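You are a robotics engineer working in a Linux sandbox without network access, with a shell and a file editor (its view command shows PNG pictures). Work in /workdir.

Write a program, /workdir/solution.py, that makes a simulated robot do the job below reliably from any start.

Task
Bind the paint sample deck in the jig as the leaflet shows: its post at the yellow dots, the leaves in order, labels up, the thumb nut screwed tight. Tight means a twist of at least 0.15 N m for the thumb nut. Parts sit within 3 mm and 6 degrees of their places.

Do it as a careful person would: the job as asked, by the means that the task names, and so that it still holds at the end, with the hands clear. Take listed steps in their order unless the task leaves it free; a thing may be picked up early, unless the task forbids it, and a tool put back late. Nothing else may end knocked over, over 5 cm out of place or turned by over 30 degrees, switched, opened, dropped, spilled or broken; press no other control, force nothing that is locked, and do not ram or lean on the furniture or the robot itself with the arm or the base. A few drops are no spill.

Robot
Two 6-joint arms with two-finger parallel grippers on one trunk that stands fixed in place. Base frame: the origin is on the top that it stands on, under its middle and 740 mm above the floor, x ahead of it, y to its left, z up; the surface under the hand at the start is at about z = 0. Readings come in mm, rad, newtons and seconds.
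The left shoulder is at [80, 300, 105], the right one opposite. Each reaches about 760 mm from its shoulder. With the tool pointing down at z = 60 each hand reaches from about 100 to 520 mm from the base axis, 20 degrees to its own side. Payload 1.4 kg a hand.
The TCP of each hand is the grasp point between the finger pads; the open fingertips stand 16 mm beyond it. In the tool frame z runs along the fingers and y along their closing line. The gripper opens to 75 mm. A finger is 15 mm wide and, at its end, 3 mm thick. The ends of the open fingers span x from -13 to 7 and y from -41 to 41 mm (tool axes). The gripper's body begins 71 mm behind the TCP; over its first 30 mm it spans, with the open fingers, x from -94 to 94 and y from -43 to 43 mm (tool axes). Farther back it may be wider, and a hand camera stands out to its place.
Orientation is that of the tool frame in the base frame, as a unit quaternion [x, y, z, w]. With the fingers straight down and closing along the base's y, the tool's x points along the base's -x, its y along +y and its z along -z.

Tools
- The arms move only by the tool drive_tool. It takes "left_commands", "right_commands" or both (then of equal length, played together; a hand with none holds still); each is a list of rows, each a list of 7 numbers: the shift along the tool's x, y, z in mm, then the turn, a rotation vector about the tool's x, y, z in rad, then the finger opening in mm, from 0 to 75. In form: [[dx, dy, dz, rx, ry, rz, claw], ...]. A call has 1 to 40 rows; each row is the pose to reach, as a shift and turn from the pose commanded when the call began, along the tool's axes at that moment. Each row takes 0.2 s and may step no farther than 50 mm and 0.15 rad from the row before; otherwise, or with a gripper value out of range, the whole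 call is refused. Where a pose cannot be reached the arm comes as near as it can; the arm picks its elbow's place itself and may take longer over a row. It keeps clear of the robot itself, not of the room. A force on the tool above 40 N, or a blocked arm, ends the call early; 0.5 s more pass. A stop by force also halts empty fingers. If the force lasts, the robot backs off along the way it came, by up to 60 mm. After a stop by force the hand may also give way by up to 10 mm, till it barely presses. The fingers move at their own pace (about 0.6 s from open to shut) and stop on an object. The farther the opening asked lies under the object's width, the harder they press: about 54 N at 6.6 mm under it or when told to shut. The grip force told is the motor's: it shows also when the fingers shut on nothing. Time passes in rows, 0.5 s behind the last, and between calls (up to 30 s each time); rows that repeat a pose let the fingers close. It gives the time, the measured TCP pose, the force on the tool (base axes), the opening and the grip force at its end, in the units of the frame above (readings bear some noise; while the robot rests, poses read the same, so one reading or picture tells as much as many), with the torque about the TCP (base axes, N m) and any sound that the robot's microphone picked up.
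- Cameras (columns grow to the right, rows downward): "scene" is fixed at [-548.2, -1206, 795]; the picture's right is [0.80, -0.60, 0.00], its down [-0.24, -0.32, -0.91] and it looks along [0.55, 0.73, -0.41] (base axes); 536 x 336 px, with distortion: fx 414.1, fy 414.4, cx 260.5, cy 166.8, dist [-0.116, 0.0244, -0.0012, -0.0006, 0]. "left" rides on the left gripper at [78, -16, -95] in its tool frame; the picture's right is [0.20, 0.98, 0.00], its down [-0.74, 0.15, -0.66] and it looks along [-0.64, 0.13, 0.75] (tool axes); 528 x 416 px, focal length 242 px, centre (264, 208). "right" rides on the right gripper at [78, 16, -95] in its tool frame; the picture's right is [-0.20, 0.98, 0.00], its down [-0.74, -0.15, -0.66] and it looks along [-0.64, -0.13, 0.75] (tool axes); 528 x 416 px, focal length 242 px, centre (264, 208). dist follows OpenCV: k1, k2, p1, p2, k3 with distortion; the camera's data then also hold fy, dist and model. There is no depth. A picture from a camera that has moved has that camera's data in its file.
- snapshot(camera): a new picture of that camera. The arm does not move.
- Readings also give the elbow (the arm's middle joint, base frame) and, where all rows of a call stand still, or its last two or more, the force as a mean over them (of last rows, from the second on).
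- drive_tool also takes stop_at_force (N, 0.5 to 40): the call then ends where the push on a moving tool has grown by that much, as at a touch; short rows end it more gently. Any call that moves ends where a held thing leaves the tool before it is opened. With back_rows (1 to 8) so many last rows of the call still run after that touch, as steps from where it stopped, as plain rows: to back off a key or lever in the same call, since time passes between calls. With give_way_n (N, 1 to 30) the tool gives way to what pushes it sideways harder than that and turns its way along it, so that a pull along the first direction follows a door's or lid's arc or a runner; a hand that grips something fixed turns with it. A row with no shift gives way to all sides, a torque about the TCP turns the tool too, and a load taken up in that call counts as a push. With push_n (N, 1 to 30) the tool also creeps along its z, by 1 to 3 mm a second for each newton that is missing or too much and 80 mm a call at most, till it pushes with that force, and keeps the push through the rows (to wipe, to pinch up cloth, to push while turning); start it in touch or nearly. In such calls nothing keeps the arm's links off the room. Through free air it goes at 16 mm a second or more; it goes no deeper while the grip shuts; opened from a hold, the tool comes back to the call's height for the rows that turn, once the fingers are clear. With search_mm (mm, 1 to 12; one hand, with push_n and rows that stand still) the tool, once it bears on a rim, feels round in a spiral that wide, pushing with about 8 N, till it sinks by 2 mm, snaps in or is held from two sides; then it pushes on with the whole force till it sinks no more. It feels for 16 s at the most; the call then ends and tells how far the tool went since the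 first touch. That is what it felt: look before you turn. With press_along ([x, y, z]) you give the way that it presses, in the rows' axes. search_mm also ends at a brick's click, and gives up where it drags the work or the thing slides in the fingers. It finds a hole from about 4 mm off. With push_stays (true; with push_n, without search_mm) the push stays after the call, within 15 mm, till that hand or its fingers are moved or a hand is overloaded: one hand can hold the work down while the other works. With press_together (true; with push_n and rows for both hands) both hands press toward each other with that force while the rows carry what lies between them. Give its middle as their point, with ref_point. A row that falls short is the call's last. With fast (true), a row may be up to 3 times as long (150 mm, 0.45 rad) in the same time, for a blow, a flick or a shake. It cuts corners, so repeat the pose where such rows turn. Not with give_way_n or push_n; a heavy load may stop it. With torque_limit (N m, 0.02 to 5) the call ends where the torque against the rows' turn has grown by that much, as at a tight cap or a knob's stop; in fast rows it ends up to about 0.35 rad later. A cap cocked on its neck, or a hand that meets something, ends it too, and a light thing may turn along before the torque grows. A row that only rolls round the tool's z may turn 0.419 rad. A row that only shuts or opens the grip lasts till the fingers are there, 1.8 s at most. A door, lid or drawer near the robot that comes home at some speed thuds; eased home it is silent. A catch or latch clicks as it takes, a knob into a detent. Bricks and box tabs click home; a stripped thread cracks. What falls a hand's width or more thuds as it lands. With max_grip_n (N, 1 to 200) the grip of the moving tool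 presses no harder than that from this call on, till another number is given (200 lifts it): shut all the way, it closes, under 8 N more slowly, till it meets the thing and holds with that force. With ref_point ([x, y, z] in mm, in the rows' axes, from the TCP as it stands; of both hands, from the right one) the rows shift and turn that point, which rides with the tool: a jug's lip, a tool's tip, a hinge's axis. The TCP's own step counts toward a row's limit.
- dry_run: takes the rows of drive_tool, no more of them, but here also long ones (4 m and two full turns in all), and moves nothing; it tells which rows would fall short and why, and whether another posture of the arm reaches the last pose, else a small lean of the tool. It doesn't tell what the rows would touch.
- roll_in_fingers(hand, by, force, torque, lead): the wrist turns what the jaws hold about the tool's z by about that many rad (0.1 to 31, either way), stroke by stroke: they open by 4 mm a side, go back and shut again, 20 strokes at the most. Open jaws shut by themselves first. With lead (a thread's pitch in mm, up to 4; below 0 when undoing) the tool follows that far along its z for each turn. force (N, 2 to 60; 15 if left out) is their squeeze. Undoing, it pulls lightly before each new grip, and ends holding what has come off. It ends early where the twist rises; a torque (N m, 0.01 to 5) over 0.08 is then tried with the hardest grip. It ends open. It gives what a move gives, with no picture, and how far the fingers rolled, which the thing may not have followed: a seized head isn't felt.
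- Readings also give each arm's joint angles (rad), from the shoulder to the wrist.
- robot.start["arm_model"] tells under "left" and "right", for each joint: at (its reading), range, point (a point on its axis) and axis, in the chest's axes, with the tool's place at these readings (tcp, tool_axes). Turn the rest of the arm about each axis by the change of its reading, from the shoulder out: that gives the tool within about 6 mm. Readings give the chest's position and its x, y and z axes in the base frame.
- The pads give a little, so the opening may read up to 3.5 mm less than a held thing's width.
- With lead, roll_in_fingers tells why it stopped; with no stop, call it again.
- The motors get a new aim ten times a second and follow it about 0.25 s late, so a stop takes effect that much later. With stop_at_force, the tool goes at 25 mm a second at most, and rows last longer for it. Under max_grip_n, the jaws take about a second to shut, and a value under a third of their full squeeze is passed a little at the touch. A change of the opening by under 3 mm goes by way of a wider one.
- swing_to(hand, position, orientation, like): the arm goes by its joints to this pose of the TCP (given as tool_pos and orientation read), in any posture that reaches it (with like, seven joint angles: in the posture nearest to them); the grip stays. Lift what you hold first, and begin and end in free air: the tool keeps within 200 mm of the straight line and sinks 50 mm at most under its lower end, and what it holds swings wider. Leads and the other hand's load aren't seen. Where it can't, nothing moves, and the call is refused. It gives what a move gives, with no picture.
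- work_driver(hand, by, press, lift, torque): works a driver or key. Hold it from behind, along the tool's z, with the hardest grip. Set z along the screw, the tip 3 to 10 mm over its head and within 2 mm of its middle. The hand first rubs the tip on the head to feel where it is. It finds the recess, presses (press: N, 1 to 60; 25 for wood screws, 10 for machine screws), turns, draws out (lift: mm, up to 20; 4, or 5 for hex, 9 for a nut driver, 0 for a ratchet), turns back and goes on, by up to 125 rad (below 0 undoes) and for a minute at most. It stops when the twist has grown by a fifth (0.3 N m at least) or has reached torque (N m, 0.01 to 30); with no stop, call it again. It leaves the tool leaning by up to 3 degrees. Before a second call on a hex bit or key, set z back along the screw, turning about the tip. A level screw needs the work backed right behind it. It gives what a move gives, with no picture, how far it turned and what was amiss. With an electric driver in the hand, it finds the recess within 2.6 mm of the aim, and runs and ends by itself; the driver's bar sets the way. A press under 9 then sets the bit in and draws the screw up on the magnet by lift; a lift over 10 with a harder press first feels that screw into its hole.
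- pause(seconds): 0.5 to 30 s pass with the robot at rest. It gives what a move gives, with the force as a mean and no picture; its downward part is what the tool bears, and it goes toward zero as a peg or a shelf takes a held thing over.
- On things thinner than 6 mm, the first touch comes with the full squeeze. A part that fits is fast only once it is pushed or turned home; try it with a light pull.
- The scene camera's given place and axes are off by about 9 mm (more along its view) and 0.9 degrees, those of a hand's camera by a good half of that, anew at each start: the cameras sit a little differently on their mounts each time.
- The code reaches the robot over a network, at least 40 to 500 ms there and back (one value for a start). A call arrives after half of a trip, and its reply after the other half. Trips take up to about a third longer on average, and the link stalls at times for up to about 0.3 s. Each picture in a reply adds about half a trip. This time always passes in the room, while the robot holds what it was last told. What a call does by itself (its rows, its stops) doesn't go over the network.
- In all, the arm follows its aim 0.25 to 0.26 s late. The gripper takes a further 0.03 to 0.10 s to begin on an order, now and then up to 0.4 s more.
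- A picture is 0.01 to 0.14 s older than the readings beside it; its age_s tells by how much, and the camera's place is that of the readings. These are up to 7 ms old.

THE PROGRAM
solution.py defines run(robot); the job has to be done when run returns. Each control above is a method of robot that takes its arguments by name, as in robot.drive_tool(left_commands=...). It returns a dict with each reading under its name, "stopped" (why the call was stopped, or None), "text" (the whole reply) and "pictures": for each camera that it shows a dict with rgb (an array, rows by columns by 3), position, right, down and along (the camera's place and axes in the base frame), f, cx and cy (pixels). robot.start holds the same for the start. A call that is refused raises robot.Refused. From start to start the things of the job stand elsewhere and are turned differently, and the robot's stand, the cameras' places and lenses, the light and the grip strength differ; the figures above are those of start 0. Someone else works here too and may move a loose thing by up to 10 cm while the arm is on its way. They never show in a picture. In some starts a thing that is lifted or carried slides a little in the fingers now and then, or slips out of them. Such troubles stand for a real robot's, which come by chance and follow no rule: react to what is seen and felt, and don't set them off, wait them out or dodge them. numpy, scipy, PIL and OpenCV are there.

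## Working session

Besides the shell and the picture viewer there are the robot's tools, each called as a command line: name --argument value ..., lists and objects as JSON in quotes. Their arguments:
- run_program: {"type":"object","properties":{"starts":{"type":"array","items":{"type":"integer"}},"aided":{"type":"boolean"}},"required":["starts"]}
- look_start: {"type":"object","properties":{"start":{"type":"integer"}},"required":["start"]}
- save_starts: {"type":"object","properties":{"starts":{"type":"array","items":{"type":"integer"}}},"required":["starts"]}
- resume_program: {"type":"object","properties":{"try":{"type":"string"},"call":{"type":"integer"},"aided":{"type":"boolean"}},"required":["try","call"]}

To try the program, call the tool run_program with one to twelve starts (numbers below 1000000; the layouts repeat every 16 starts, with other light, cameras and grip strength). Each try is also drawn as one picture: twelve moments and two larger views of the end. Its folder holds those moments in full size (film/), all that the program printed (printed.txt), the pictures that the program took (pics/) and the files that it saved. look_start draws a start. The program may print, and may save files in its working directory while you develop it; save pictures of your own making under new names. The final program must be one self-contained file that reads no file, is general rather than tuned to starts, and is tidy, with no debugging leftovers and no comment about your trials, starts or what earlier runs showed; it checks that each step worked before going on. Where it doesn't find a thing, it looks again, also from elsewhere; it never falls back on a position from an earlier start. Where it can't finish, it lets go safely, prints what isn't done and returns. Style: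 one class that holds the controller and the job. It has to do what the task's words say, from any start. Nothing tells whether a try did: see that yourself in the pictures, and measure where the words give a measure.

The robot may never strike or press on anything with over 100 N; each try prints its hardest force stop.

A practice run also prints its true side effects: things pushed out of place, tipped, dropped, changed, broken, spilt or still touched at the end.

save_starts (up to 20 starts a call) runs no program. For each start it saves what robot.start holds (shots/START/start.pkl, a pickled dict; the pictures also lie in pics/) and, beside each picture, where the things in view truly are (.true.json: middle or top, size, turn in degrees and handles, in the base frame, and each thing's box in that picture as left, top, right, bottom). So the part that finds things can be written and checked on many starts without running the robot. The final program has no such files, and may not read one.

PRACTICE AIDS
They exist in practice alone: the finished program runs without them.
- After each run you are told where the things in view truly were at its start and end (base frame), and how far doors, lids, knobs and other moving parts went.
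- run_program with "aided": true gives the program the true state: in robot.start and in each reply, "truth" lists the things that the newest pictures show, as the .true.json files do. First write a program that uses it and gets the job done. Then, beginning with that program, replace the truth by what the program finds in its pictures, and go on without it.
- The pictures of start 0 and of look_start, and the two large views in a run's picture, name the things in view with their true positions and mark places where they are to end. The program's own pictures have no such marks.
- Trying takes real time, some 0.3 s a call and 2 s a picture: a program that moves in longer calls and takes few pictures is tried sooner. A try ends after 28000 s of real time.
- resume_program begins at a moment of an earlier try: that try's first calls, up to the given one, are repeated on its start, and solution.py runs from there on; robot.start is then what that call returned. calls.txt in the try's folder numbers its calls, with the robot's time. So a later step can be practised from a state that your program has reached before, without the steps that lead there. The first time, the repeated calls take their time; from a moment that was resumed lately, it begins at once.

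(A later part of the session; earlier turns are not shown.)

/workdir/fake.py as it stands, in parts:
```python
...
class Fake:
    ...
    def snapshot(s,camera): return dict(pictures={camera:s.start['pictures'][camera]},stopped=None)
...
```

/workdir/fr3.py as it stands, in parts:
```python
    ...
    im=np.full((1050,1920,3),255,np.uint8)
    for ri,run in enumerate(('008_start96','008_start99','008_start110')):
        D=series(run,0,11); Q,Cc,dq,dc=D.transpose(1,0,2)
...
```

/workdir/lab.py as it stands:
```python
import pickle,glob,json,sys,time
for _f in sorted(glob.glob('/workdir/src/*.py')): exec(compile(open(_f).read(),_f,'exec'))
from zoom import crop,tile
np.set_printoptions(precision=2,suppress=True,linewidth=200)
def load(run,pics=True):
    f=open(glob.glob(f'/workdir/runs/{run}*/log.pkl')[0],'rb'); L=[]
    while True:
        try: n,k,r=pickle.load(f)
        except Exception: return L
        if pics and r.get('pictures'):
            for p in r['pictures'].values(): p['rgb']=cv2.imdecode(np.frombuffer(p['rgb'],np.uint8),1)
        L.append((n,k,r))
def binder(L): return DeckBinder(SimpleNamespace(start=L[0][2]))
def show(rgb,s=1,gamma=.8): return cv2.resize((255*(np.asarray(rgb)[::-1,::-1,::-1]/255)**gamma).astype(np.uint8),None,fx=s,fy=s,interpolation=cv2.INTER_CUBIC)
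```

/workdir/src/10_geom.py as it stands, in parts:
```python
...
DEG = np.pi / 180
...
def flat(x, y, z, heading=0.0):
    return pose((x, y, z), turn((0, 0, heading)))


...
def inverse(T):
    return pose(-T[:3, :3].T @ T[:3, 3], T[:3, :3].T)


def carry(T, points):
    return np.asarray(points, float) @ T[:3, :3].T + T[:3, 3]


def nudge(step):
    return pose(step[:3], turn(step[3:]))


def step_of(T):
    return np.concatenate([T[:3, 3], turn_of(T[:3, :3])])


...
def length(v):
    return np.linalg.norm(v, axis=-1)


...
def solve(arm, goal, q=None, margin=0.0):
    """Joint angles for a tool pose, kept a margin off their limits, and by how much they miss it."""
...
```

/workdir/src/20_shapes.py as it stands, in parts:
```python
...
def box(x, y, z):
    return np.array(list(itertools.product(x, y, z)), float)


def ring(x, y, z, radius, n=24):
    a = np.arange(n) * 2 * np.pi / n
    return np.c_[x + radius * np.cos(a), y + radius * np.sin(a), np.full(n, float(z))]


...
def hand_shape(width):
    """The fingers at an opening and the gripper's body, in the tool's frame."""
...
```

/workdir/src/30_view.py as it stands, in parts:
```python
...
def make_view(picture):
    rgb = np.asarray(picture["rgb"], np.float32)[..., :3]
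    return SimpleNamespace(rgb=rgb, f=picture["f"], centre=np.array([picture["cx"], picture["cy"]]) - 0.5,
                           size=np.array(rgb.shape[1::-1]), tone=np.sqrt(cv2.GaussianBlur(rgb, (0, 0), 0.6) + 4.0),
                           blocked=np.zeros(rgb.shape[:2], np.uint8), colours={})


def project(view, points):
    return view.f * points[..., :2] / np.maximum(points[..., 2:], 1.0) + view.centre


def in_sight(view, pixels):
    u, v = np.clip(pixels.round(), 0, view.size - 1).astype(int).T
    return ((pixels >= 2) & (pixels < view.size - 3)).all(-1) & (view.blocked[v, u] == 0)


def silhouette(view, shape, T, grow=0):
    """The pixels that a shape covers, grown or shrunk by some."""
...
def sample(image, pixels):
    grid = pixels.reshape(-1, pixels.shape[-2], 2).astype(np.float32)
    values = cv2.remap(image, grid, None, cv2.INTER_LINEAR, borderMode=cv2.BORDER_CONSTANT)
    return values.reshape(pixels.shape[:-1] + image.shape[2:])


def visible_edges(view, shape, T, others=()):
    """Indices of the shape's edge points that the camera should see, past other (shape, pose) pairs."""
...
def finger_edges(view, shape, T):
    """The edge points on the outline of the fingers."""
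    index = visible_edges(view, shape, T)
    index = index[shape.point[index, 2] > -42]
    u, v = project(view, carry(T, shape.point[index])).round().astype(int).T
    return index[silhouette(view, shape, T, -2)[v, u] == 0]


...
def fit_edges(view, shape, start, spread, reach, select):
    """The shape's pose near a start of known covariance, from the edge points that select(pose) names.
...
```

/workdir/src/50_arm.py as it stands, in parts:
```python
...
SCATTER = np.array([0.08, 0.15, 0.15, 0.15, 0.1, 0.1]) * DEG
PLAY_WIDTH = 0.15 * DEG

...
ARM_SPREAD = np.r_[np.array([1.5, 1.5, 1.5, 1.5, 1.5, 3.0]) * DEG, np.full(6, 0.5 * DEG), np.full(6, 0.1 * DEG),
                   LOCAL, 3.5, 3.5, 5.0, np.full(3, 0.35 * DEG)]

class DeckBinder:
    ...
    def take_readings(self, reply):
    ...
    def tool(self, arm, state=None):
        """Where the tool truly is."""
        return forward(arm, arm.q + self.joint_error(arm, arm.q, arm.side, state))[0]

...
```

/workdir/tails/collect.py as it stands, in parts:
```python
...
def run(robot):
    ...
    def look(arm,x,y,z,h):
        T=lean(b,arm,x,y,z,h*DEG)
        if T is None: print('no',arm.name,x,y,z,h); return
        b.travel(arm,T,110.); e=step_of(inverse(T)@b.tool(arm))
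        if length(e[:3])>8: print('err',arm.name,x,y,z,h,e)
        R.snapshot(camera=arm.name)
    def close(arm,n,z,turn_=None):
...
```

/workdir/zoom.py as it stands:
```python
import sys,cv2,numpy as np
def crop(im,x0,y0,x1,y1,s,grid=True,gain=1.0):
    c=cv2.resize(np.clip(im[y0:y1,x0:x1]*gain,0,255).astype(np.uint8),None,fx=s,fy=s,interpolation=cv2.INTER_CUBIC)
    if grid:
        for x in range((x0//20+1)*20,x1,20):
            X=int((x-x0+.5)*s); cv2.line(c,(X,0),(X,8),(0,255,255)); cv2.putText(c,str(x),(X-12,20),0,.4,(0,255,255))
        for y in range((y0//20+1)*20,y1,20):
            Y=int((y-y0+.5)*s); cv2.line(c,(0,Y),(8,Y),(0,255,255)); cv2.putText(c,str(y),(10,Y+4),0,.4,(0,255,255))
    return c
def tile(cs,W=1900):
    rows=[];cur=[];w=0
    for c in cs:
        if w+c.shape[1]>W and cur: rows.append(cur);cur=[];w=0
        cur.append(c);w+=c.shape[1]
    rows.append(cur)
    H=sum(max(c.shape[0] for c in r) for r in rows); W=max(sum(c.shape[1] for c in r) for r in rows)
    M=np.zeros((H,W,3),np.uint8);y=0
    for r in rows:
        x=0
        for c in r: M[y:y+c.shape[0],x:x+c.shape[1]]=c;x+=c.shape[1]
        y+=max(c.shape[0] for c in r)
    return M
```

run_program --starts '[99]'

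```text
start 99: the program ran to its end; ended at 183 s after 201 calls; force stops 0; side effects: none; picture: runs/009_start99/film.png
truly, at the start (base frame, mm): binding jig middle [330.0, 50.0, 31.0], turned -90.0 degrees; back cover middle [600.0, -210.0, 20.0], turned -7.0 degrees; purple sample leaf middle [272.0, 307.0, 20.0], turned -78.0 degrees; blue sample leaf middle [385.0, -213.0, 20.0], turned -180.0 degrees; teal sample leaf middle [244.0, 440.0, 20.0], turned -78.0 degrees; green sample leaf middle [301.0, 174.0, 20.0], turned -78.0 degrees; yellow sample leaf middle [521.0, -213.0, 20.0], turned -180.0 degrees; orange sample leaf middle [258.0, 374.0, 20.0], turned -78.0 degrees; red sample leaf middle [287.0, 241.0, 20.0], turned -78.0 degrees; front cover middle [317.0, -213.0, 20.0], turned -180.0 degrees; black washer middle [247.0, -178.0, 20.0], turned -180.0 degrees; thumb nut middle [226.0, -261.0, 15.0], turned -45.0 degrees; cover board middle [385.0, -213.0, 12.0], turned -180.0 degrees; blue printed t-shirt middle [415.0, -437.0, 37.0], its own corners (two of the hem, then the upper outer ends) [[335.0, -445.0, 6.0], [408.0, -429.0, 5.0], [461.0, -537.0, 5.0], [359.0, -367.0, 5.0]], the middle of its top edge [507.0, -461.0, 6.0], 20% lying open; leaf board middle [272.0, 307.0, 9.0], turned -78.0 degrees; shirt tub middle [420.0, -450.0, 45.0], turned -90.0 degrees
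truly, at the end (base frame, mm): binding jig middle [330.0, 50.0, 31.0], turned -90.0 degrees; back cover middle [600.0, -210.0, 20.0], turned -7.0 degrees; purple sample leaf middle [272.0, 307.0, 20.0], turned -78.0 degrees; blue sample leaf middle [385.0, -213.0, 20.0], turned -180.0 degrees; teal sample leaf middle [244.0, 440.0, 20.0], turned -78.0 degrees; green sample leaf middle [301.0, 174.0, 20.0], turned -78.0 degrees; yellow sample leaf middle [521.0, -213.0, 20.0], turned -180.0 degrees; orange sample leaf middle [258.0, 374.0, 20.0], turned -78.0 degrees; red sample leaf middle [287.0, 241.0, 20.0], turned -78.0 degrees; front cover middle [317.0, -213.0, 20.0], turned -180.0 degrees; black washer middle [247.0, -178.0, 20.0], turned -180.0 degrees; thumb nut middle [226.0, -261.0, 15.0], turned -45.0 degrees; cover board middle [385.0, -213.0, 12.0], turned -180.0 degrees; blue printed t-shirt middle [415.0, -437.0, 37.0], its own corners (two of the hem, then the upper outer ends) [[335.0, -445.0, 6.0], [408.0, -429.0, 5.0], [461.0, -537.0, 5.0], [359.0, -367.0, 5.0]], the middle of its top edge [507.0, -461.0, 6.0], 20% lying open; leaf board middle [272.0, 307.0, 9.0], turned -78.0 degrees; shirt tub middle [420.0, -450.0, 45.0], turned -90.0 degrees
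j 1 1 1 1 3 11 16 38 49 70 83 104 118 126 139 139 141 145 145 139 123 114 110 98 89 60 46 44 11 -13 -32 -45 -57 -83 -84 -97 -97 -98 -98 | others sd of diff [0.14 0.07 0.06 0.05 0.04 0.06]
j 2 2 3 3 3 5 37 36 36 54 64 64 90 122 122 122 123 123 134 134 129 128 126 126 125 114 71 70 71 53 52 52 14 16 -22 -32 -32 -32 -32 | others sd of diff [0.05 0.15 0.04 0.05 0.04 0.05]
j 3 2 2 7 2 2 46 55 49 51 94 97 120 131 140 142 143 139 139 143 137 135 136 120 124 105 95 86 63 33 32 22 -19 -29 -46 -63 -62 -64 -64 | others sd of diff [0.08 0.06 0.16 0.08 0.06 0.05]
j 4 2 0 0 0 -2 27 24 21 54 62 99 138 138 139 139 136 136 133 133 133 130 131 117 118 112 76 76 76 19 19 -21 -21 -40 -40 -98 -101 -101 -101 | others sd of diff [0.07 0.04 0.05 0.2  0.04 0.05]
j 5 0 0 0 0 20 20 42 62 87 87 120 134 134 162 161 161 161 161 162 151 151 151 134 135 135 109 109 70 88 89 46 26 27 -4 -4 -4 -4 -4 | others sd of diff [0.07 0.05 0.05 0.06 0.17 0.06]
```

```bash
cd /workdir && python3 - <<'E'
from lab import *
ims=[]
for run,ks in (('008_start96',(0,3,9,10,11,12,13,14)),('008_start111',(0,3,9,10,11,12,13,14))):
    S=[r for n,k,r in load(run) if n=='snapshot']
    for k in ks:
        p=list(S[k]['pictures'].values())[0]; im=show(p['rgb'],.9,1); cv2.putText(im,run[4:]+' '+str(k),(5,15),0,.5,(0,255,255)); ims.append(im)
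cv2.imwrite('v/a.png',tile(ims,1950))
E
```

```text
(no output)
```

View /workdir/v/a.png

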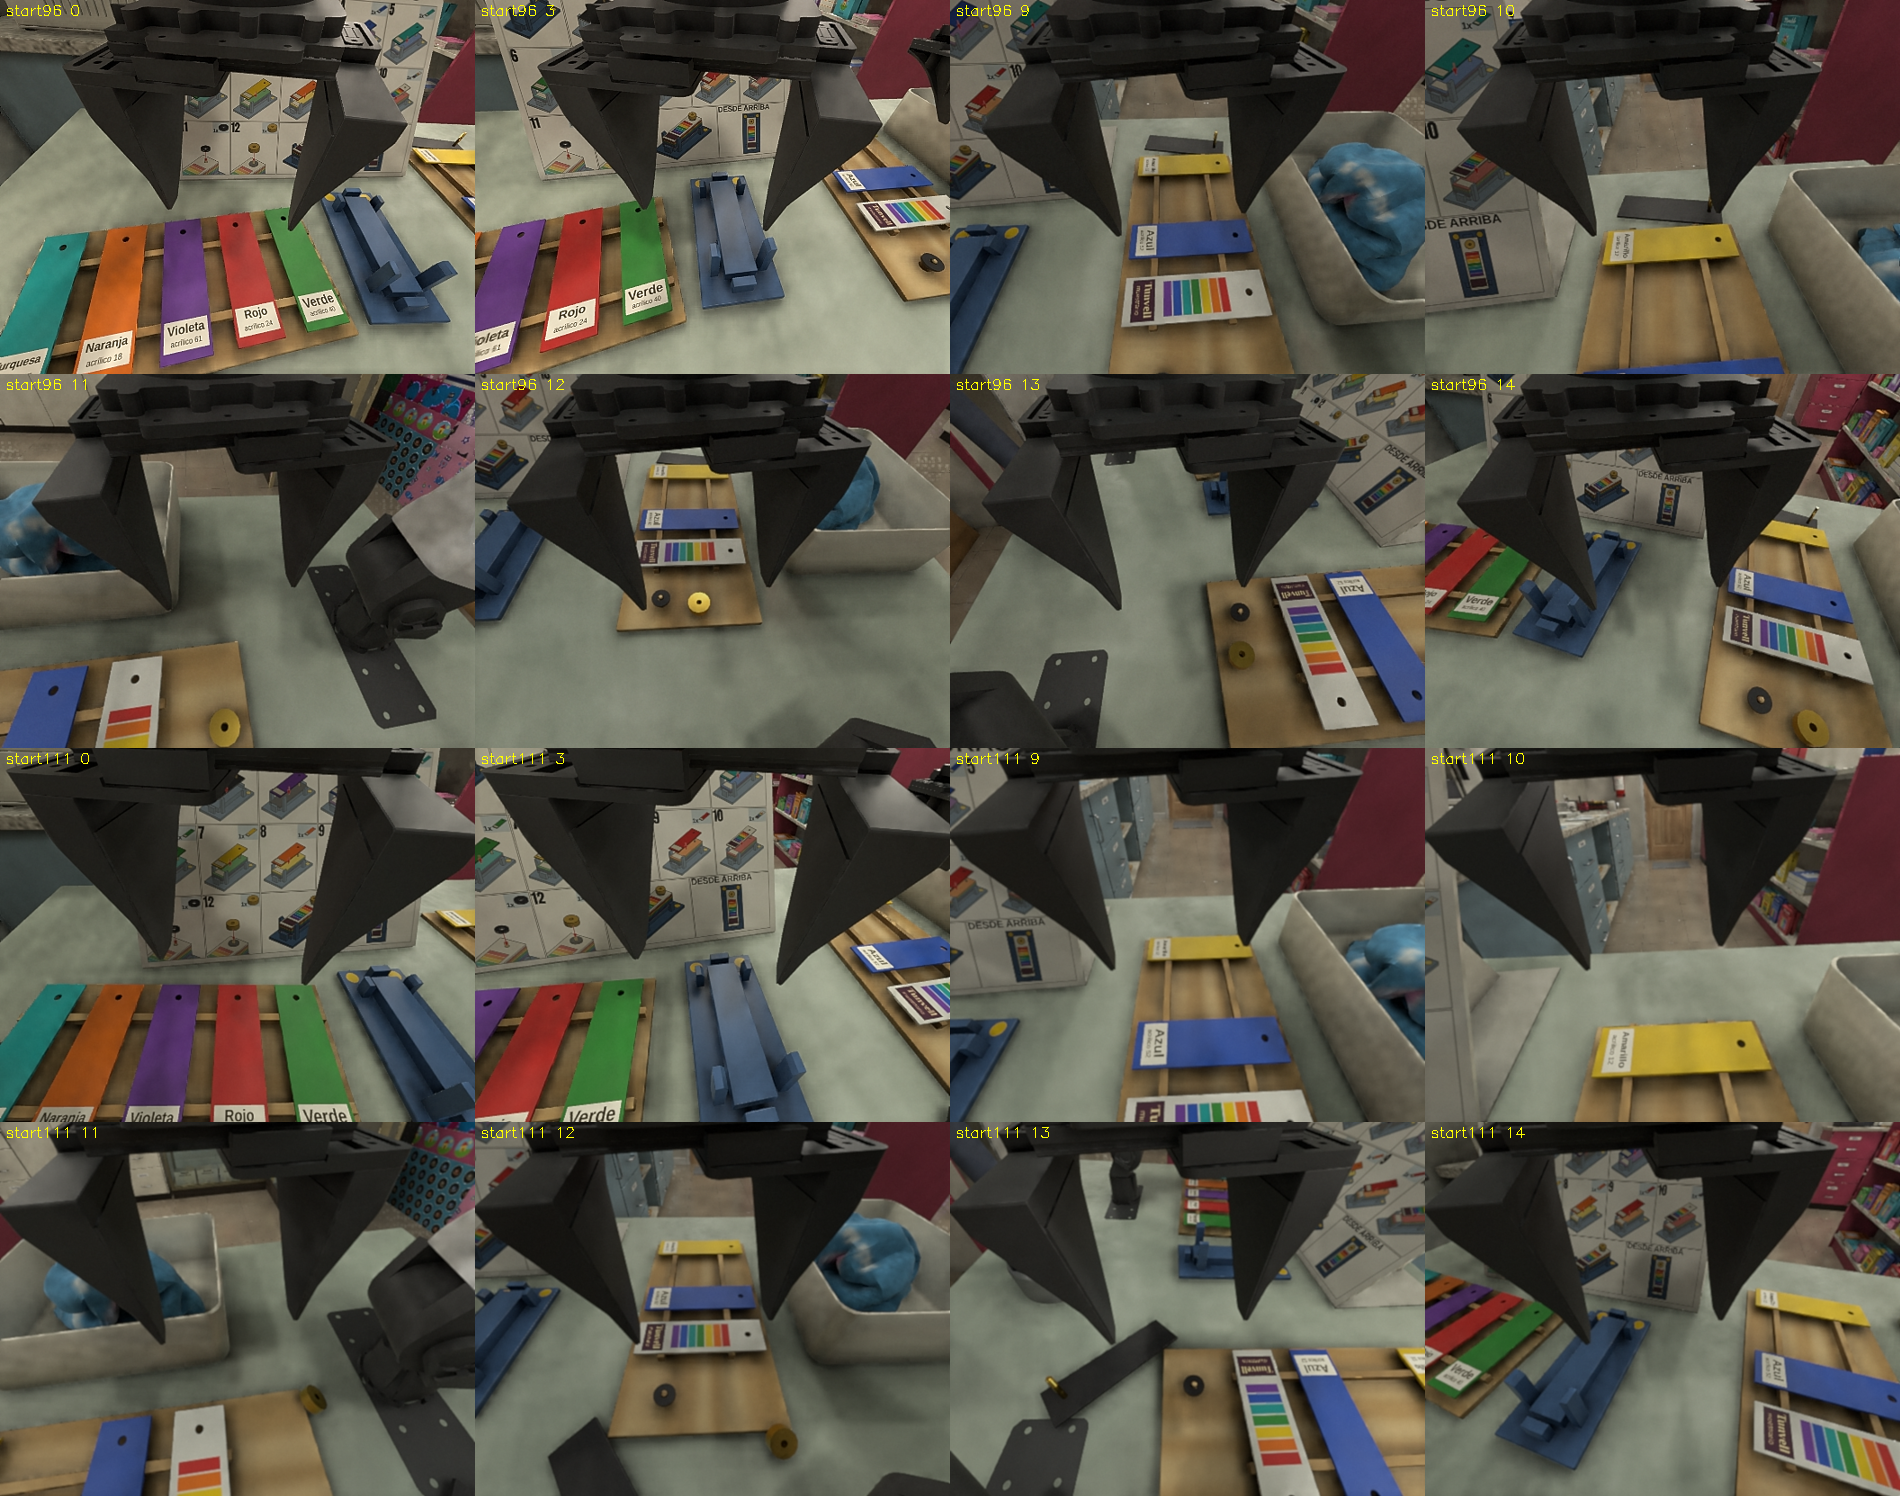

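```bash
cd /workdir && python3 - <<'E'
from lab import *
for f in sorted(glob.glob('runs/008*')):
    fh=open(f+'/log.pkl','rb'); L=[pickle.load(fh)]; b=binder(L)
    for a in b.arms:
        p=L[0][2]['pictures'][a.name]; im=cv2.imdecode(np.frombuffer(p['rgb'],np.uint8),1)
        print(f[9:],a.name,im.shape,{k:v for k,v in p.items() if k not in('rgb','position','right','down','along','age_s')},a.mount[:3,3],a.mount[:3,2],'chest',L[0][2]['chest position'],a.point[0])
for s in range(16):
    st=pickle.load(open(f'shots/{s}/start.pkl','rb')); print(st['pictures']['left']['f'],st['pictures']['right']['f'],end=' | ')
E
```

```text
start103 left (416, 528, 3) {'f': 241.6, 'cx': 264.0, 'cy': 208.0} [ 77.92 -16.35 -94.55] [-0.64  0.13  0.75] chest [-0.1, -0.0, 105.3] [ 59.9 300.   64.4]
start103 right (416, 528, 3) {'f': 241.6, 'cx': 264.0, 'cy': 208.0} [ 78.09  17.06 -94.81] [-0.64 -0.13  0.75] chest [-0.1, -0.0, 105.3] [  59.9 -300.    64.4]
start105 left (416, 528, 3) {'f': 241.6, 'cx': 264.0, 'cy': 208.0} [ 77.95 -16.31 -94.46] [-0.64  0.13  0.75] chest [-0.1, 0.1, 105.0] [ 59.9 300.1  64.1]
start105 right (416, 528, 3) {'f': 241.6, 'cx': 264.0, 'cy': 208.0} [ 77.05  15.62 -94.64] [-0.64 -0.13  0.75] chest [-0.1, 0.1, 105.0] [  59.9 -299.9   64.1]
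start107 left (416, 528, 3) {'f': 241.6, 'cx': 264.0, 'cy': 208.0} [ 77.86 -15.96 -94.46] [-0.64  0.13  0.75] chest [-0.1, 0.0, 104.8] [ 59.9 300.   63.9]
start107 right (416, 528, 3) {'f': 241.6, 'cx': 264.0, 'cy': 208.0} [ 76.81  15.43 -94.9 ] [-0.64 -0.13  0.75] chest [-0.1, 0.0, 104.8] [  59.9 -300.    63.9]
start110 left (416, 528, 3) {'f': 241.6, 'cx': 264.0, 'cy': 208.0} [ 77.93 -15.9  -94.58] [-0.64  0.13  0.75] chest [-0.1, -0.0, 105.0] [ 59.9 300.   64.1]
start110 right (416, 528, 3) {'f': 241.6, 'cx': 264.0, 'cy': 208.0} [ 77.41  16.77 -94.92] [-0.64 -0.13  0.75] chest [-0.1, -0.0, 105.0] [  59.9 -300.    64.1]
start111 left (416, 528, 3) {'f': 241.6, 'cx': 264.0, 'cy': 208.0} [ 78.01 -15.96 -94.53] [-0.65  0.13  0.75] chest [-0.1, -0.0, 105.1] [ 59.9 300.   64.2]
start111 right (416, 528, 3) {'f': 241.6, 'cx': 264.0, 'cy': 208.0} [ 77.37  15.07 -95.27] [-0.64 -0.13  0.75] chest [-0.1, -0.0, 105.1] [  59.9 -300.    64.2]
start96 left (416, 528, 3) {'f': 241.6, 'cx': 264.0, 'cy': 208.0} [ 77.77 -16.36 -94.41] [-0.64  0.13  0.76] chest [0.0, -0.1, 104.7] [ 60.  299.9  63.8]
start96 right (416, 528, 3) {'f': 241.6, 'cx': 264.0, 'cy': 208.0} [ 78.36  14.87 -95.09] [-0.64 -0.13  0.76] chest [0.0, -0.1, 104.7] [  60.  -300.1   63.8]
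start98 left (416, 528, 3) {'f': 241.6, 'cx': 264.0, 'cy': 208.0} [ 78.15 -16.36 -94.5 ] [-0.64  0.13  0.75] chest [0.2, 0.1, 105.0] [ 60.2 300.1  64.1]
start98 right (416, 528, 3) {'f': 241.6, 'cx': 264.0, 'cy': 208.0} [ 78.55  15.77 -95.49] [-0.64 -0.13  0.75] chest [0.2, 0.1, 105.0] [  60.2 -299.9   64.1]
start99 left (416, 528, 3) {'f': 241.6, 'cx': 264.0, 'cy': 208.0} [ 79.81 -16.23 -92.94] [-0.64  0.13  0.75] chest [0.1, 0.2, 104.7] [ 60.1 300.2  63.8]
start99 right (416, 528, 3) {'f': 241.6, 'cx': 264.0, 'cy': 208.0} [ 79.1   16.36 -94.66] [-0.64 -0.13  0.75] chest [0.1, 0.2, 104.7] [  60.1 -299.8   63.8]
241.6 241.6 | 241.6 241.6 | 241.6 241.6 | 241.6 241.6 | 241.6 241.6 | 241.6 241.6 | 241.6 241.6 | 241.6 241.6 | 241.6 241.6 | 241.6 241.6 | 241.6 241.6 | 241.6 241.6 | 241.6 241.6 | 241.6 241.6 | 241.6 241.6 | 241.6 241.6 | 
```

```bash
cd /workdir && cat > src/60_see.py <<'E'
    # ------------------------------------------------------------ what is known of things

    def placed(self, thing, state=None):
        """A thing's pose in the base frame; it rides with its parent, a hand or the jig."""
        state = self.state if state is None else state
        return self.frame_of(thing.parent, state) @ thing.base @ nudge(state[thing.slots])

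    def frame_of(self, parent, state=None):
        if parent is None:
            return np.eye(4)
        return self.placed(parent, state) if parent is self.jig else self.tool(parent, state)

    def camera(self, arm, state=None):
        state = self.state if state is None else state
        return self.tool(arm, state) @ arm.mount @ nudge(state[arm.slots[24:]])

    def assume(self, thing, T, sigma, parent=None):
        """Forgets what was known of a thing and takes it to be at a pose, give or take sigma."""
        thing.base, thing.parent = inverse(self.frame_of(parent)) @ T, parent
        self.state[thing.slots] = self.spread[thing.slots] = self.spread[:, thing.slots] = 0
        self.loosen(thing, sigma)

    def loosen(self, thing, sigma):
        self.spread[thing.slots, thing.slots] += np.square(sigma)

    def linearise(self, predict, slots, state):
        T = predict(state)
        rates, back = np.zeros((6, len(state))), inverse(T)
        for i in slots:
            rates[:, i] = step_of(back @ predict(state + 1e-5 * (np.arange(len(state)) == i))) / 1e-5
        return T, rates

    def learn(self, predict, slots, fit, floor, limit=np.inf):
        """Kalman update with a fitted pose, unless its surprise exceeds the limit. Tells whether it was made."""
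        soften = np.linalg.inv(np.eye(6) + fit.curvature * np.square(floor))
        curvature, slope = soften @ fit.curvature, soften @ fit.slope
        state = self.state
        for _ in range(3):
            T, rates = self.linearise(predict, slots, state)
            miss = step_of(inverse(T) @ fit.pose) + rates @ (state - self.state)
            relief = np.linalg.inv(np.eye(6) + curvature @ rates @ self.spread @ rates.T)
            pull = relief @ (curvature @ miss - slope)
            state = self.state + self.spread @ rates.T @ pull
        if pull @ (miss - np.linalg.solve(curvature + 1e-3 * np.eye(6), slope)) > limit:
            return False
        link = self.spread @ rates.T
        self.state, self.spread = state, self.spread - link @ relief @ curvature @ link.T
        self.spread = (self.spread + self.spread.T) / 2
        return True

    # ------------------------------------------------------------ looking

    def picture(self, arm, reply=None):
        reply = reply or self.robot.snapshot(camera=arm.name)
        view = make_view(reply["pictures"][arm.name])
        view.arm = arm
        view.blocked = silhouette(view, hand_shape(arm.width), inverse(self.camera(arm)) @ self.tool(arm), 3)
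        return view

    def calibrate_mount(self, arm, view):
        """Learns how the camera sits on the gripper from the outline of the open fingers."""
        def predict(state):
            return inverse(self.camera(arm, state)) @ self.tool(arm, state)

        view, shape = SimpleNamespace(**{**vars(view), "blocked": 0 * view.blocked}), hand_shape(arm.width)
        T, rates = self.linearise(predict, arm.slots[24:], self.state)
        spread, best = rates @ self.spread @ rates.T, None
        for attempt in range(40):
            start = T @ nudge(self.random.multivariate_normal(np.zeros(6), spread) * min(attempt, 1.3))
            fit = fit_edges(view, shape, start, spread, 20, lambda T: finger_edges(view, shape, T))
            if fit and (best is None or fit.quality > best.quality):
                best = fit
            if best and best.quality > 0.8:
                break
        self.last_fit=best; self.tries=attempt
        return bool(best) and best.quality > 0.6 and self.learn(predict, arm.slots[24:], best, FLOOR)

E
sed -i 's/^PLAY_WIDTH = 0.15 \* DEG/PLAY_WIDTH = 0.15 * DEG\nFLOOR = np.array([0.15, 0.15, 0.25, 0.15 * DEG, 0.15 * DEG, 0.08 * DEG])/' src/50_arm.py
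cat >> lab.py <<'E'
def overlay(v,items,s=2,gamma=.8,box=None):
    im=cv2.resize((255*(v.rgb[...,::-1]/255)**gamma).astype(np.uint8),None,fx=s,fy=s,interpolation=cv2.INTER_CUBIC)
    for it in items:
        sh,T=it[:2]
        if len(it)>2 and it[2] is not None: i,good=it[2].index,it[2].good
        else: i=visible_edges(v,sh,T); good=np.ones(len(i))*2
        for u,g in zip(project(v,carry(T,sh.point[i])),good): cv2.circle(im,tuple(((u+.5)*s*16-8).astype(int)),12,[(0,0,255),(0,255,0),(255,255,0)][int(g)],-1,cv2.LINE_AA,4)
    im=im[::-1,::-1]
    if box is not None: im=im[max(0,int(box[1]*s)):int(box[3]*s),max(0,int(box[0]*s)):int(box[2]*s)]
    return im.copy()
def first(f):
    r=pickle.load(open(f+'/log.pkl','rb'))[2]
    for p in r['pictures'].values(): p['rgb']=cv2.imdecode(np.frombuffer(p['rgb'],np.uint8),1)
    return r
E
cat > t1.py <<'E'
from lab import *
S=[first(f) for f in sorted(glob.glob('runs/008*'))]+[pickle.load(open(f'shots/{s}/start.pkl','rb')) for s in range(16)]
ims=[]
for i,st in enumerate(S):
    b=DeckBinder(SimpleNamespace(start=st)); o=[]
    for a in b.arms:
        t=time.time(); v=b.picture(a,st); ok=b.calibrate_mount(a,v); o+=[ok,b.tries,'%.2f'%b.last_fit.quality,len(b.last_fit.index),(b.state[a.slots[24:]]*[1,1,1,57.3,57.3,57.3]).round(1)]
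        if i in (4,5): ims.append(overlay(v,[(hand_shape(a.width),b.last_fit.pose,b.last_fit)],2,.6,(0,0,528,290)))
    print(*o)
cv2.imwrite('v/a.png',tile(ims,2200))
E
time python3 t1.py
```

```text
Traceback (most recent call last):
  File "/workdir/t1.py", line 1, in <module>
    from lab import *
  File "/workdir/lab.py", line 2, in <module>
    for _f in sorted(glob.glob('/workdir/src/*.py')): exec(compile(open(_f).read(),_f,'exec'))
                                                           ~~~~~~~^^^^^^^^^^^^^^^^^^^^^^^^^^^
  File "/workdir/src/60_see.py", line 3
    def placed(self, thing, state=None):
IndentationError: unexpected indent

real	0m0.348s
user	0m0.497s
sys	0m0.041s
```

View /workdir/v/a.png

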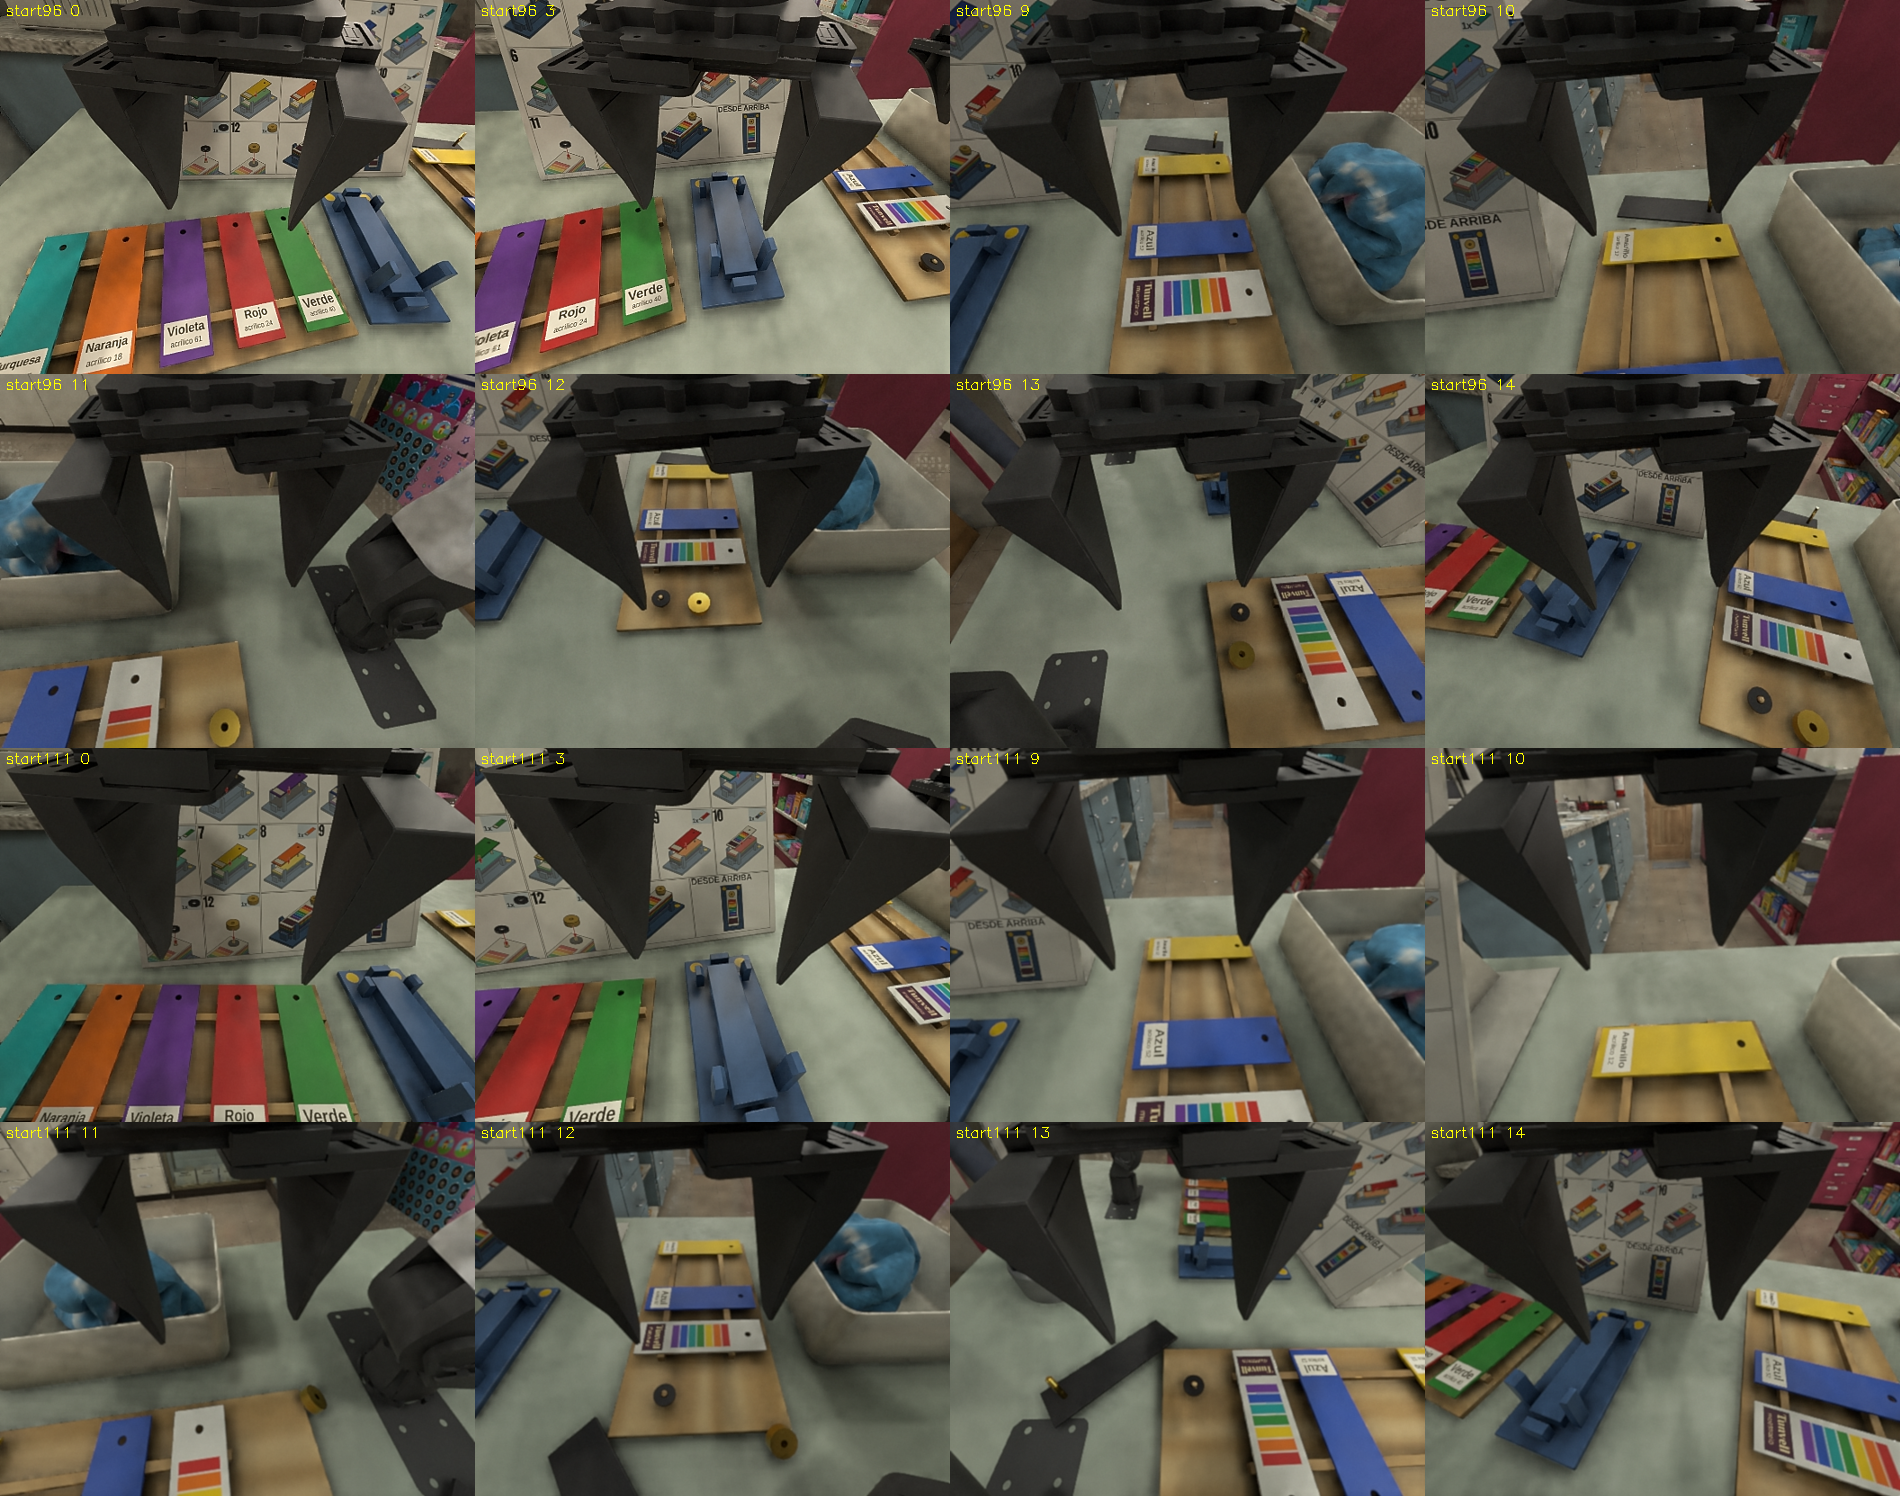

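```bash
cd /workdir && sed -i "2s#.*#open('/tmp/all.py','w').write(''.join(open(_f).read() for _f in sorted(glob.glob('/workdir/src/*.py')))); exec(compile(open('/tmp/all.py').read(),'/tmp/all.py','exec'))#" lab.py && time python3 t1.py
```

```text
True 0 0.89 87 [ 4.2  4.9 -0.9  0.   0.1 -0.1] True 0 0.90 93 [ 3.6 -2.  -0.3  0.2  0.1  0.1]
True 2 0.91 92 [ 0.3  3.9 13.4  0.  -0.1 -0.2] True 0 0.92 92 [ 1.6 -0.6 -3.7  0.2 -0.2 -0.2]
True 0 0.93 92 [-1.4 -1.4 -2.6  0.1 -0.1 -0.2] True 0 0.96 91 [ 1.2  2.4  0.7 -0.3  0.   0. ]
True 0 0.87 94 [ 0.6 -5.1 -4.9  0.5  0.   0.2] True 0 0.92 90 [-1.9  3.7 -1.1  0.1 -0.  -0. ]
True 2 0.92 93 [-3.   1.4 15.8  0.  -0.1  0.1] True 0 0.96 94 [-3.7 -5.3  6.7  0.3 -0.   0.3]
True 0 0.93 91 [-4.4  3.1 -5.8 -0.1 -0.3 -0.2] True 0 0.91 90 [-2.3  5.1 -1.5  0.  -0.2  0.1]
True 0 0.93 96 [ 5.  -4.2  2.3 -0.1  0.2 -0. ] True 0 0.95 94 [ 0.9 -3.5 -0.8  0.1 -0.  -0.2]
True 0 0.92 90 [ 2.2  7.8 -5.5  0.1 -0.  -0. ] True 0 0.95 92 [-2.   2.2 -0.7  0.2 -0.1 -0.1]
True 0 0.96 93 [ 1.2 -1.1 -2.4  0.2 -0.1 -0.2] True 0 0.91 91 [ 0.  -1.1  0.7 -0.  -0.1  0.1]
True 0 0.97 90 [ 2.7  1.2 -3.   0.3 -0.1 -0.2] True 0 0.90 92 [ 1.7  3.   0.6  0.1 -0.1 -0.3]
True 0 0.96 96 [-0.9 -3.4 13.5  0.2  0.2  0. ] True 0 0.88 96 [ 1.4 -4.9 -4.1  0.2 -0.2 -0.1]
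True 0 0.95 92 [ 1.2  3.8  8.  -0.  -0.2 -0.3] True 0 0.88 92 [ 1.7 -2.  -4.1  0.1 -0.1  0.1]
True 0 0.96 90 [ 5.1  2.8 -9.6  0.2  0.2  0.1] True 0 0.91 96 [ 2.2 -4.6  0.9 -0.1 -0.1 -0.3]
True 0 0.92 96 [-5.7 -4.6  3.3  0.3 -0.2  0. ] True 0 0.96 90 [-3.8  4.2  5.9  0.1 -0.   0.3]
True 0 0.93 95 [ 2.1 -3.5  5.9  0.1  0.2  0.4] True 0 0.93 90 [-1.3 -0.9 -1.6  0.2 -0.1 -0.1]
True 0 0.89 90 [ 1.5  3.3  1.3  0.2 -0.1 -0. ] True 0 0.91 94 [ 4.2 -0.2  5.9  0.1 -0.1  0.1]
True 1 0.89 91 [ -5.5   0.9 -10.9   0.1  -0.1   0.2] True 0 0.97 92 [ 1.2  0.4  7.2 -0.1 -0.2 -0.3]
True 0 0.93 91 [-2.1 -1.3  6.1  0.2  0.1  0.5] True 0 0.93 91 [-2.4  1.8  4.   0.3 -0.1 -0.1]
True 0 0.91 92 [-1.9  0.2 -4.9  0.4 -0.  -0.2] True 2 0.95 88 [-6.5  4.3  0.5  0.2 -0.2  0.2]
True 0 0.96 92 [ 0.3 -3.5 -1.7 -0.1  0.2  0.1] True 0 0.94 90 [ 3.4  4.9  4.5  0.   0.  -0.1]
True 0 0.92 95 [-0.4 -0.8 10.8  0.1 -0.1  0.3] True 0 0.89 94 [ 5.5 -0.8  0.2  0.1  0.3  0.4]
True 0 0.88 94 [-1.2 -4.   0.8  0.  -0.2  0. ] True 0 0.90 92 [ 2.9 -0.2  0.3  0.1 -0.1 -0.1]
True 2 0.92 91 [ 7.4 -0.2  3.5 -0.1 -0.1 -0.2] True 0 0.91 94 [-1.3 -2.6 -1.9  0.1 -0.2 -0.2]
True 0 0.93 90 [ 4.   1.6 -4.8  0.   0.1 -0. ] True 0 0.93 92 [-2.2 -1.6 -3.9  0.1 -0.2 -0.1]
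real	0m3.126s
user	0m3.184s
sys	0m0.124s
```

```bash
cd /workdir && sed -i 's/LOCAL, 3.5, 3.5, 5.0,/LOCAL, 4.0, 4.0, 7.0,/' src/50_arm.py && sed -i '/self.last_fit/d' src/60_see.py && cat >> lab.py <<'E'
NAMES={'binding jig':'jig','black washer':'washer'}
def truth_of(L):
    T={}
    for n,k,r in L:
        tr=r.get('truth') or []
        for t in (tr['things'] if isinstance(tr,dict) else tr): T[NAMES.get(t['name'],t['name'].replace(' sample',''))]=t
    return T
def true_pose(t,name):
    x,y,z=t['centre']; h=(t['yaw']+90)*DEG
    if name=='jig': return flat(x,y,0,h)
    return flat(x,y,{'back cover':z-16.5,'thumb nut':z+6.5}.get(name,z+1),h)
E
cat > t2.py <<'E'
from lab import *
# colours at truth poses, after a plain multi-start fit
C={}; ims=[]
for f in sorted(glob.glob('runs/008*')):
    L=load(f[5:]); b=binder(L); TR=truth_of(L)
    for a in b.arms: b.calibrate_mount(a,b.picture(a,L[0][2]))
    for th in b.things:
        t=TR[th.name]; b.assume(th,true_pose(t,th.name),[.5,.5,.5,.003,.003,.01] if not t.get('tilt') else [3,3,3,.3,.3,.03])
    for n,k,r in L[1:]:
        if n!='snapshot': b.take_readings(r); continue
        arm=b.arms[k['camera']=='right']; v=b.picture(arm,r); ref=np.percentile(v.rgb.max(2)[v.blocked==0],75)
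        def col(name,T,pts):
            px=project(v,carry(T,pts)); ok=in_sight(v,px)
            if ok.sum()>3: c=np.median(sample(v.rgb,px[ok][None])[0],0); h=cv2.cvtColor((c/255)[None,None].astype(np.float32),cv2.COLOR_RGB2HSV)[0,0]; C.setdefault(name,[]).append([h[0],h[1],h[2]*255/ref,h[2]*255])
        for th in b.things:
            pred=lambda s:inverse(b.camera(arm,s))@b.placed(th,s); sl=np.r_[arm.slots,th.slots]
            T=pred(b.state); sel=lambda T:visible_edges(v,th.shape,T)
            if len(sel(T))<(20 if th in(b.nut,b.washer) else 60) or T[2,3]>380: continue
            T,rt=b.linearise(pred,sl,b.state); S=rt@b.spread@rt.T+np.diag(np.square([.5,.5,.5,.005,.005,.005])); best=None
            for i in range(12 if S[0,0]>4 else 2):
                fit=fit_edges(v,th.shape,T@nudge(b.random.multivariate_normal(np.zeros(6),S)*(i>0)),S,12 if S[0,0]>4 else 5,sel)
                if fit and (not best or fit.quality>best.quality): best=fit
                if best and best.quality>.8: break
            if not best or best.quality<.6 or not b.learn(pred,sl,best,FLOOR,40): continue
            T=best.pose; C.setdefault('Q '+th.name,[]).append([best.quality]*4)
            if th is b.jig: col('jig',T,box((-40,-20,0,20,40),(-38,38),(8,))); col('bed',T,box((-40,-20,0,20,40),(-8,8),(24,))); col('dot',T,box((81,85),(-31,-29,29,31),(8,))); col('table',T,box((-90,-45,0,45),(-70,-80),(0,)))
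            elif th in (b.nut,b.washer): col(th.name,T,ring(0,0,0,8,12)); (th is b.washer) and col('wood',T,ring(0,0,-13,25,12))
            else:
                col(th.name,T,box((45,50,65,70),(-15,15),(0,)) if th.name=='front cover' else box((-30,-10,10,30),(-10,10),(0,)))
                if 'leaf' in th.name: col('label',T,box((-65,-45),(-18,-9,0,9,18),(0,)))
                if th is b.back: col('post',T,box((57,),(0,),np.arange(8,33,4)))
                if th.name=='front cover' and length(T[:3,3])<190 and len(ims)<2:
                    g=np.stack(np.meshgrid(np.arange(-80,80,.2),np.arange(28,-28,-.2),[0]),-1)[:,:,0]; ims.append(crop(sample(v.rgb,project(v,carry(T,g)))[...,::-1],0,0,800,280,1,False))
    print(f[9:],*[(b.state[a.slots[:18]]/DEG).round(2) for a in b.arms],sep='\n  ')
for k in sorted(C):
    a=np.array(C[k]); 
    if k[0]=='Q': print('%-15s'%k,len(a),np.percentile(a[:,0],[10,50,90])); continue
    if k=='red leaf': a[:,0]=(a[:,0]+180)%360-180
    print('%-13s'%k,len(a),*[np.percentile(a[:,i],[1,10,50,90,99]).round(2 if i in(1,2) else 0) for i in range(3)])
cv2.imwrite('v/a.png',tile(ims,1700))
E
time python3 t2.py
```

```text
start103
  [ 0.03  0.1  -0.45  0.56  0.67 -0.4   0.   -0.43  0.19 -0.08 -0.5  -0.   -0.21 -0.02  0.03 -0.03 -0.04 -0.04]
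  [ 0.41  0.27 -0.31  0.03  0.53 -2.72  0.    0.04 -0.08 -0.53 -0.09  0.   -0.17 -0.03 -0.01 -0.03  0.    0.01]
start105
  [-1.63  3.27 -1.56  3.02 -0.44 -2.07  0.    1.34 -0.02  0.18 -0.45  0.    0.14 -0.09  0.01 -0.24  0.   -0.09]
  [ 0.5   0.28 -0.28  0.23  1.61 -0.37  0.    0.05 -0.06 -0.55 -0.27 -0.01 -0.15  0.03  0.   -0.    0.03 -0.06]
start107
  [-1.59 -0.9  -0.4   0.35 -2.29  3.8   0.   -0.9  -0.5  -0.45 -0.76 -0.   -0.05  0.05  0.06 -0.13  0.02 -0.02]
  [ 0.6  -2.34  0.86 -1.48  0.09 -0.    0.   -1.06 -0.   -0.45 -0.55  0.01  0.01  0.11  0.02  0.02 -0.16  0.05]
start110
  [-0.52  3.09 -2.42  2.62  1.12 -0.97  0.    1.35 -0.4   0.06 -0.56 -0.   -0.02 -0.01  0.03 -0.07 -0.17  0.  ]
  [ 1.06 -3.87  2.57 -2.87  0.54  2.28  0.   -1.41  0.51 -0.21 -0.95 -0.    0.13  0.03 -0.06 -0.1  -0.03 -0.01]
start111
  [-0.01 -2.18  1.67 -2.19 -0.33 -0.82  0.    0.21 -0.04 -0.11  0.57  0.    0.07  0.08  0.   -0.02  0.07  0.  ]
  [ 1.52 -1.58  0.53 -1.19  1.93  1.23  0.   -0.76  0.11 -0.24 -0.92  0.02  0.09 -0.   -0.02 -0.05 -0.04 -0.04]
start96
  [-1.39  0.53 -0.87  1.1  -2.31 -0.28  0.   -0.03 -0.43 -0.19 -0.5   0.   -0.1  -0.01 -0.09 -0.07  0.02 -0.02]
  [-0.41  3.3  -2.08  2.9   0.16  1.33  0.    0.94 -0.04 -0.13  0.05  0.01 -0.23 -0.06  0.09 -0.18  0.3  -0.08]
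start98
  [ 0.38 -1.88  0.58 -1.29  0.13  1.85  0.   -1.05 -0.32 -0.09  0.33  0.01  0.05 -0.02  0.04 -0.03 -0.01 -0.01]
  [-2.23  2.8  -1.22  2.64 -1.53  0.58  0.    0.93  0.69 -0.09  0.8   0.01 -0.15 -0.03 -0.07 -0.08 -0.06  0.04]
start99
  [-0.08  1.66 -1.67  1.83  1.69  0.09  0.    0.37 -0.29 -0.04 -0.61 -0.    0.02  0.01  0.02 -0.08 -0.08 -0.1 ]
  [-0.43 -0.53  0.18 -0.2  -1.86  1.63  0.   -0.17  0.2  -0.06 -0.78 -0.   -0.04  0.02 -0.01 -0.03 -0.01 -0.01]
Q back cover    39 [0.64 0.83 0.92]
Q blue leaf     81 [0.67 0.77 0.89]
Q front cover   94 [0.64 0.76 0.95]
Q green leaf    43 [0.73 0.84 1.  ]
Q jig           56 [0.73 0.81 0.89]
Q orange leaf   32 [0.7  0.82 0.95]
Q purple leaf   33 [0.66 0.94 1.  ]
Q red leaf      40 [0.68 0.83 0.99]
Q teal leaf     23 [0.67 0.74 0.95]
Q thumb nut     51 [0.71 0.86 0.94]
Q washer        54 [0.64 0.77 0.87]
Q yellow leaf   42 [0.65 0.73 0.85]
back cover    37 [ 28.  33.  92. 211. 225.] [0.01 0.01 0.06 0.09 0.13] [0.28 0.29 0.35 0.53 0.55]
bed           35 [210. 212. 215. 218. 221.] [0.18 0.3  0.4  0.48 0.51] [0.6  0.66 0.78 0.93 0.97]
blue leaf     60 [222. 223. 225. 226. 227.] [0.43 0.46 0.56 0.67 0.7 ] [0.78 0.85 1.02 1.1  1.2 ]
dot           39 [ 43.  45.  48. 213. 215.] [0.11 0.19 0.42 0.73 0.87] [0.52 0.6  0.83 1.19 1.29]
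front cover   79 [ 33.  38.  57. 116. 138.] [0.03 0.04 0.09 0.12 0.17] [0.95 1.03 1.19 1.33 1.37]
green leaf    40 [112. 114. 120. 123. 125.] [0.45 0.45 0.55 0.57 0.6 ] [0.65 0.68 0.77 0.9  0.96]
jig           39 [212. 213. 214. 217. 220.] [0.23 0.32 0.44 0.5  0.53] [0.55 0.6  0.67 0.79 0.88]
label         217 [ 27.  39.  49.  77. 218.] [0.02 0.04 0.09 0.17 0.56] [0.93 1.18 1.35 1.5  1.62]
orange leaf   27 [22. 22. 24. 24. 25.] [0.72 0.77 0.82 0.84 0.86] [0.86 0.97 1.1  1.35 1.44]
post          26 [36. 37. 44. 49. 85.] [0.07 0.57 0.73 0.85 0.96] [0.18 0.31 0.53 0.73 0.89]
purple leaf   30 [267. 269. 273. 281. 282.] [0.41 0.49 0.52 0.54 0.57] [0.57 0.67 0.75 0.89 0.96]
red leaf      38 [0. 1. 2. 4. 4.] [0.62 0.64 0.72 0.75 0.76] [0.75 0.84 1.02 1.19 1.24]
table         41 [ 62.  66.  97. 143. 147.] [0.06 0.06 0.1  0.13 0.14] [0.9  0.96 1.02 1.07 1.12]
teal leaf     18 [172. 172. 175. 180. 181.] [0.66 0.67 0.7  0.73 0.74] [0.67 0.68 0.78 0.81 0.84]
thumb nut     51 [40. 43. 46. 48. 55.] [0.33 0.57 0.68 0.76 0.82] [0.3  0.41 0.74 1.57 1.8 ]
washer        53 [  9.  24.  54. 220. 240.] [0.01 0.02 0.06 0.1  0.14] [0.21 0.24 0.29 0.36 0.58]
wood          54 [32. 35. 37. 39. 41.] [0.34 0.37 0.42 0.46 0.48] [0.81 0.86 0.98 1.09 1.16]
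yellow leaf   37 [45. 46. 48. 51. 51.] [0.57 0.61 0.67 0.83 0.86] [1.07 1.09 1.27 1.43 1.51]
real	0m52.093s
user	0m52.125s
sys	0m0.092s
```

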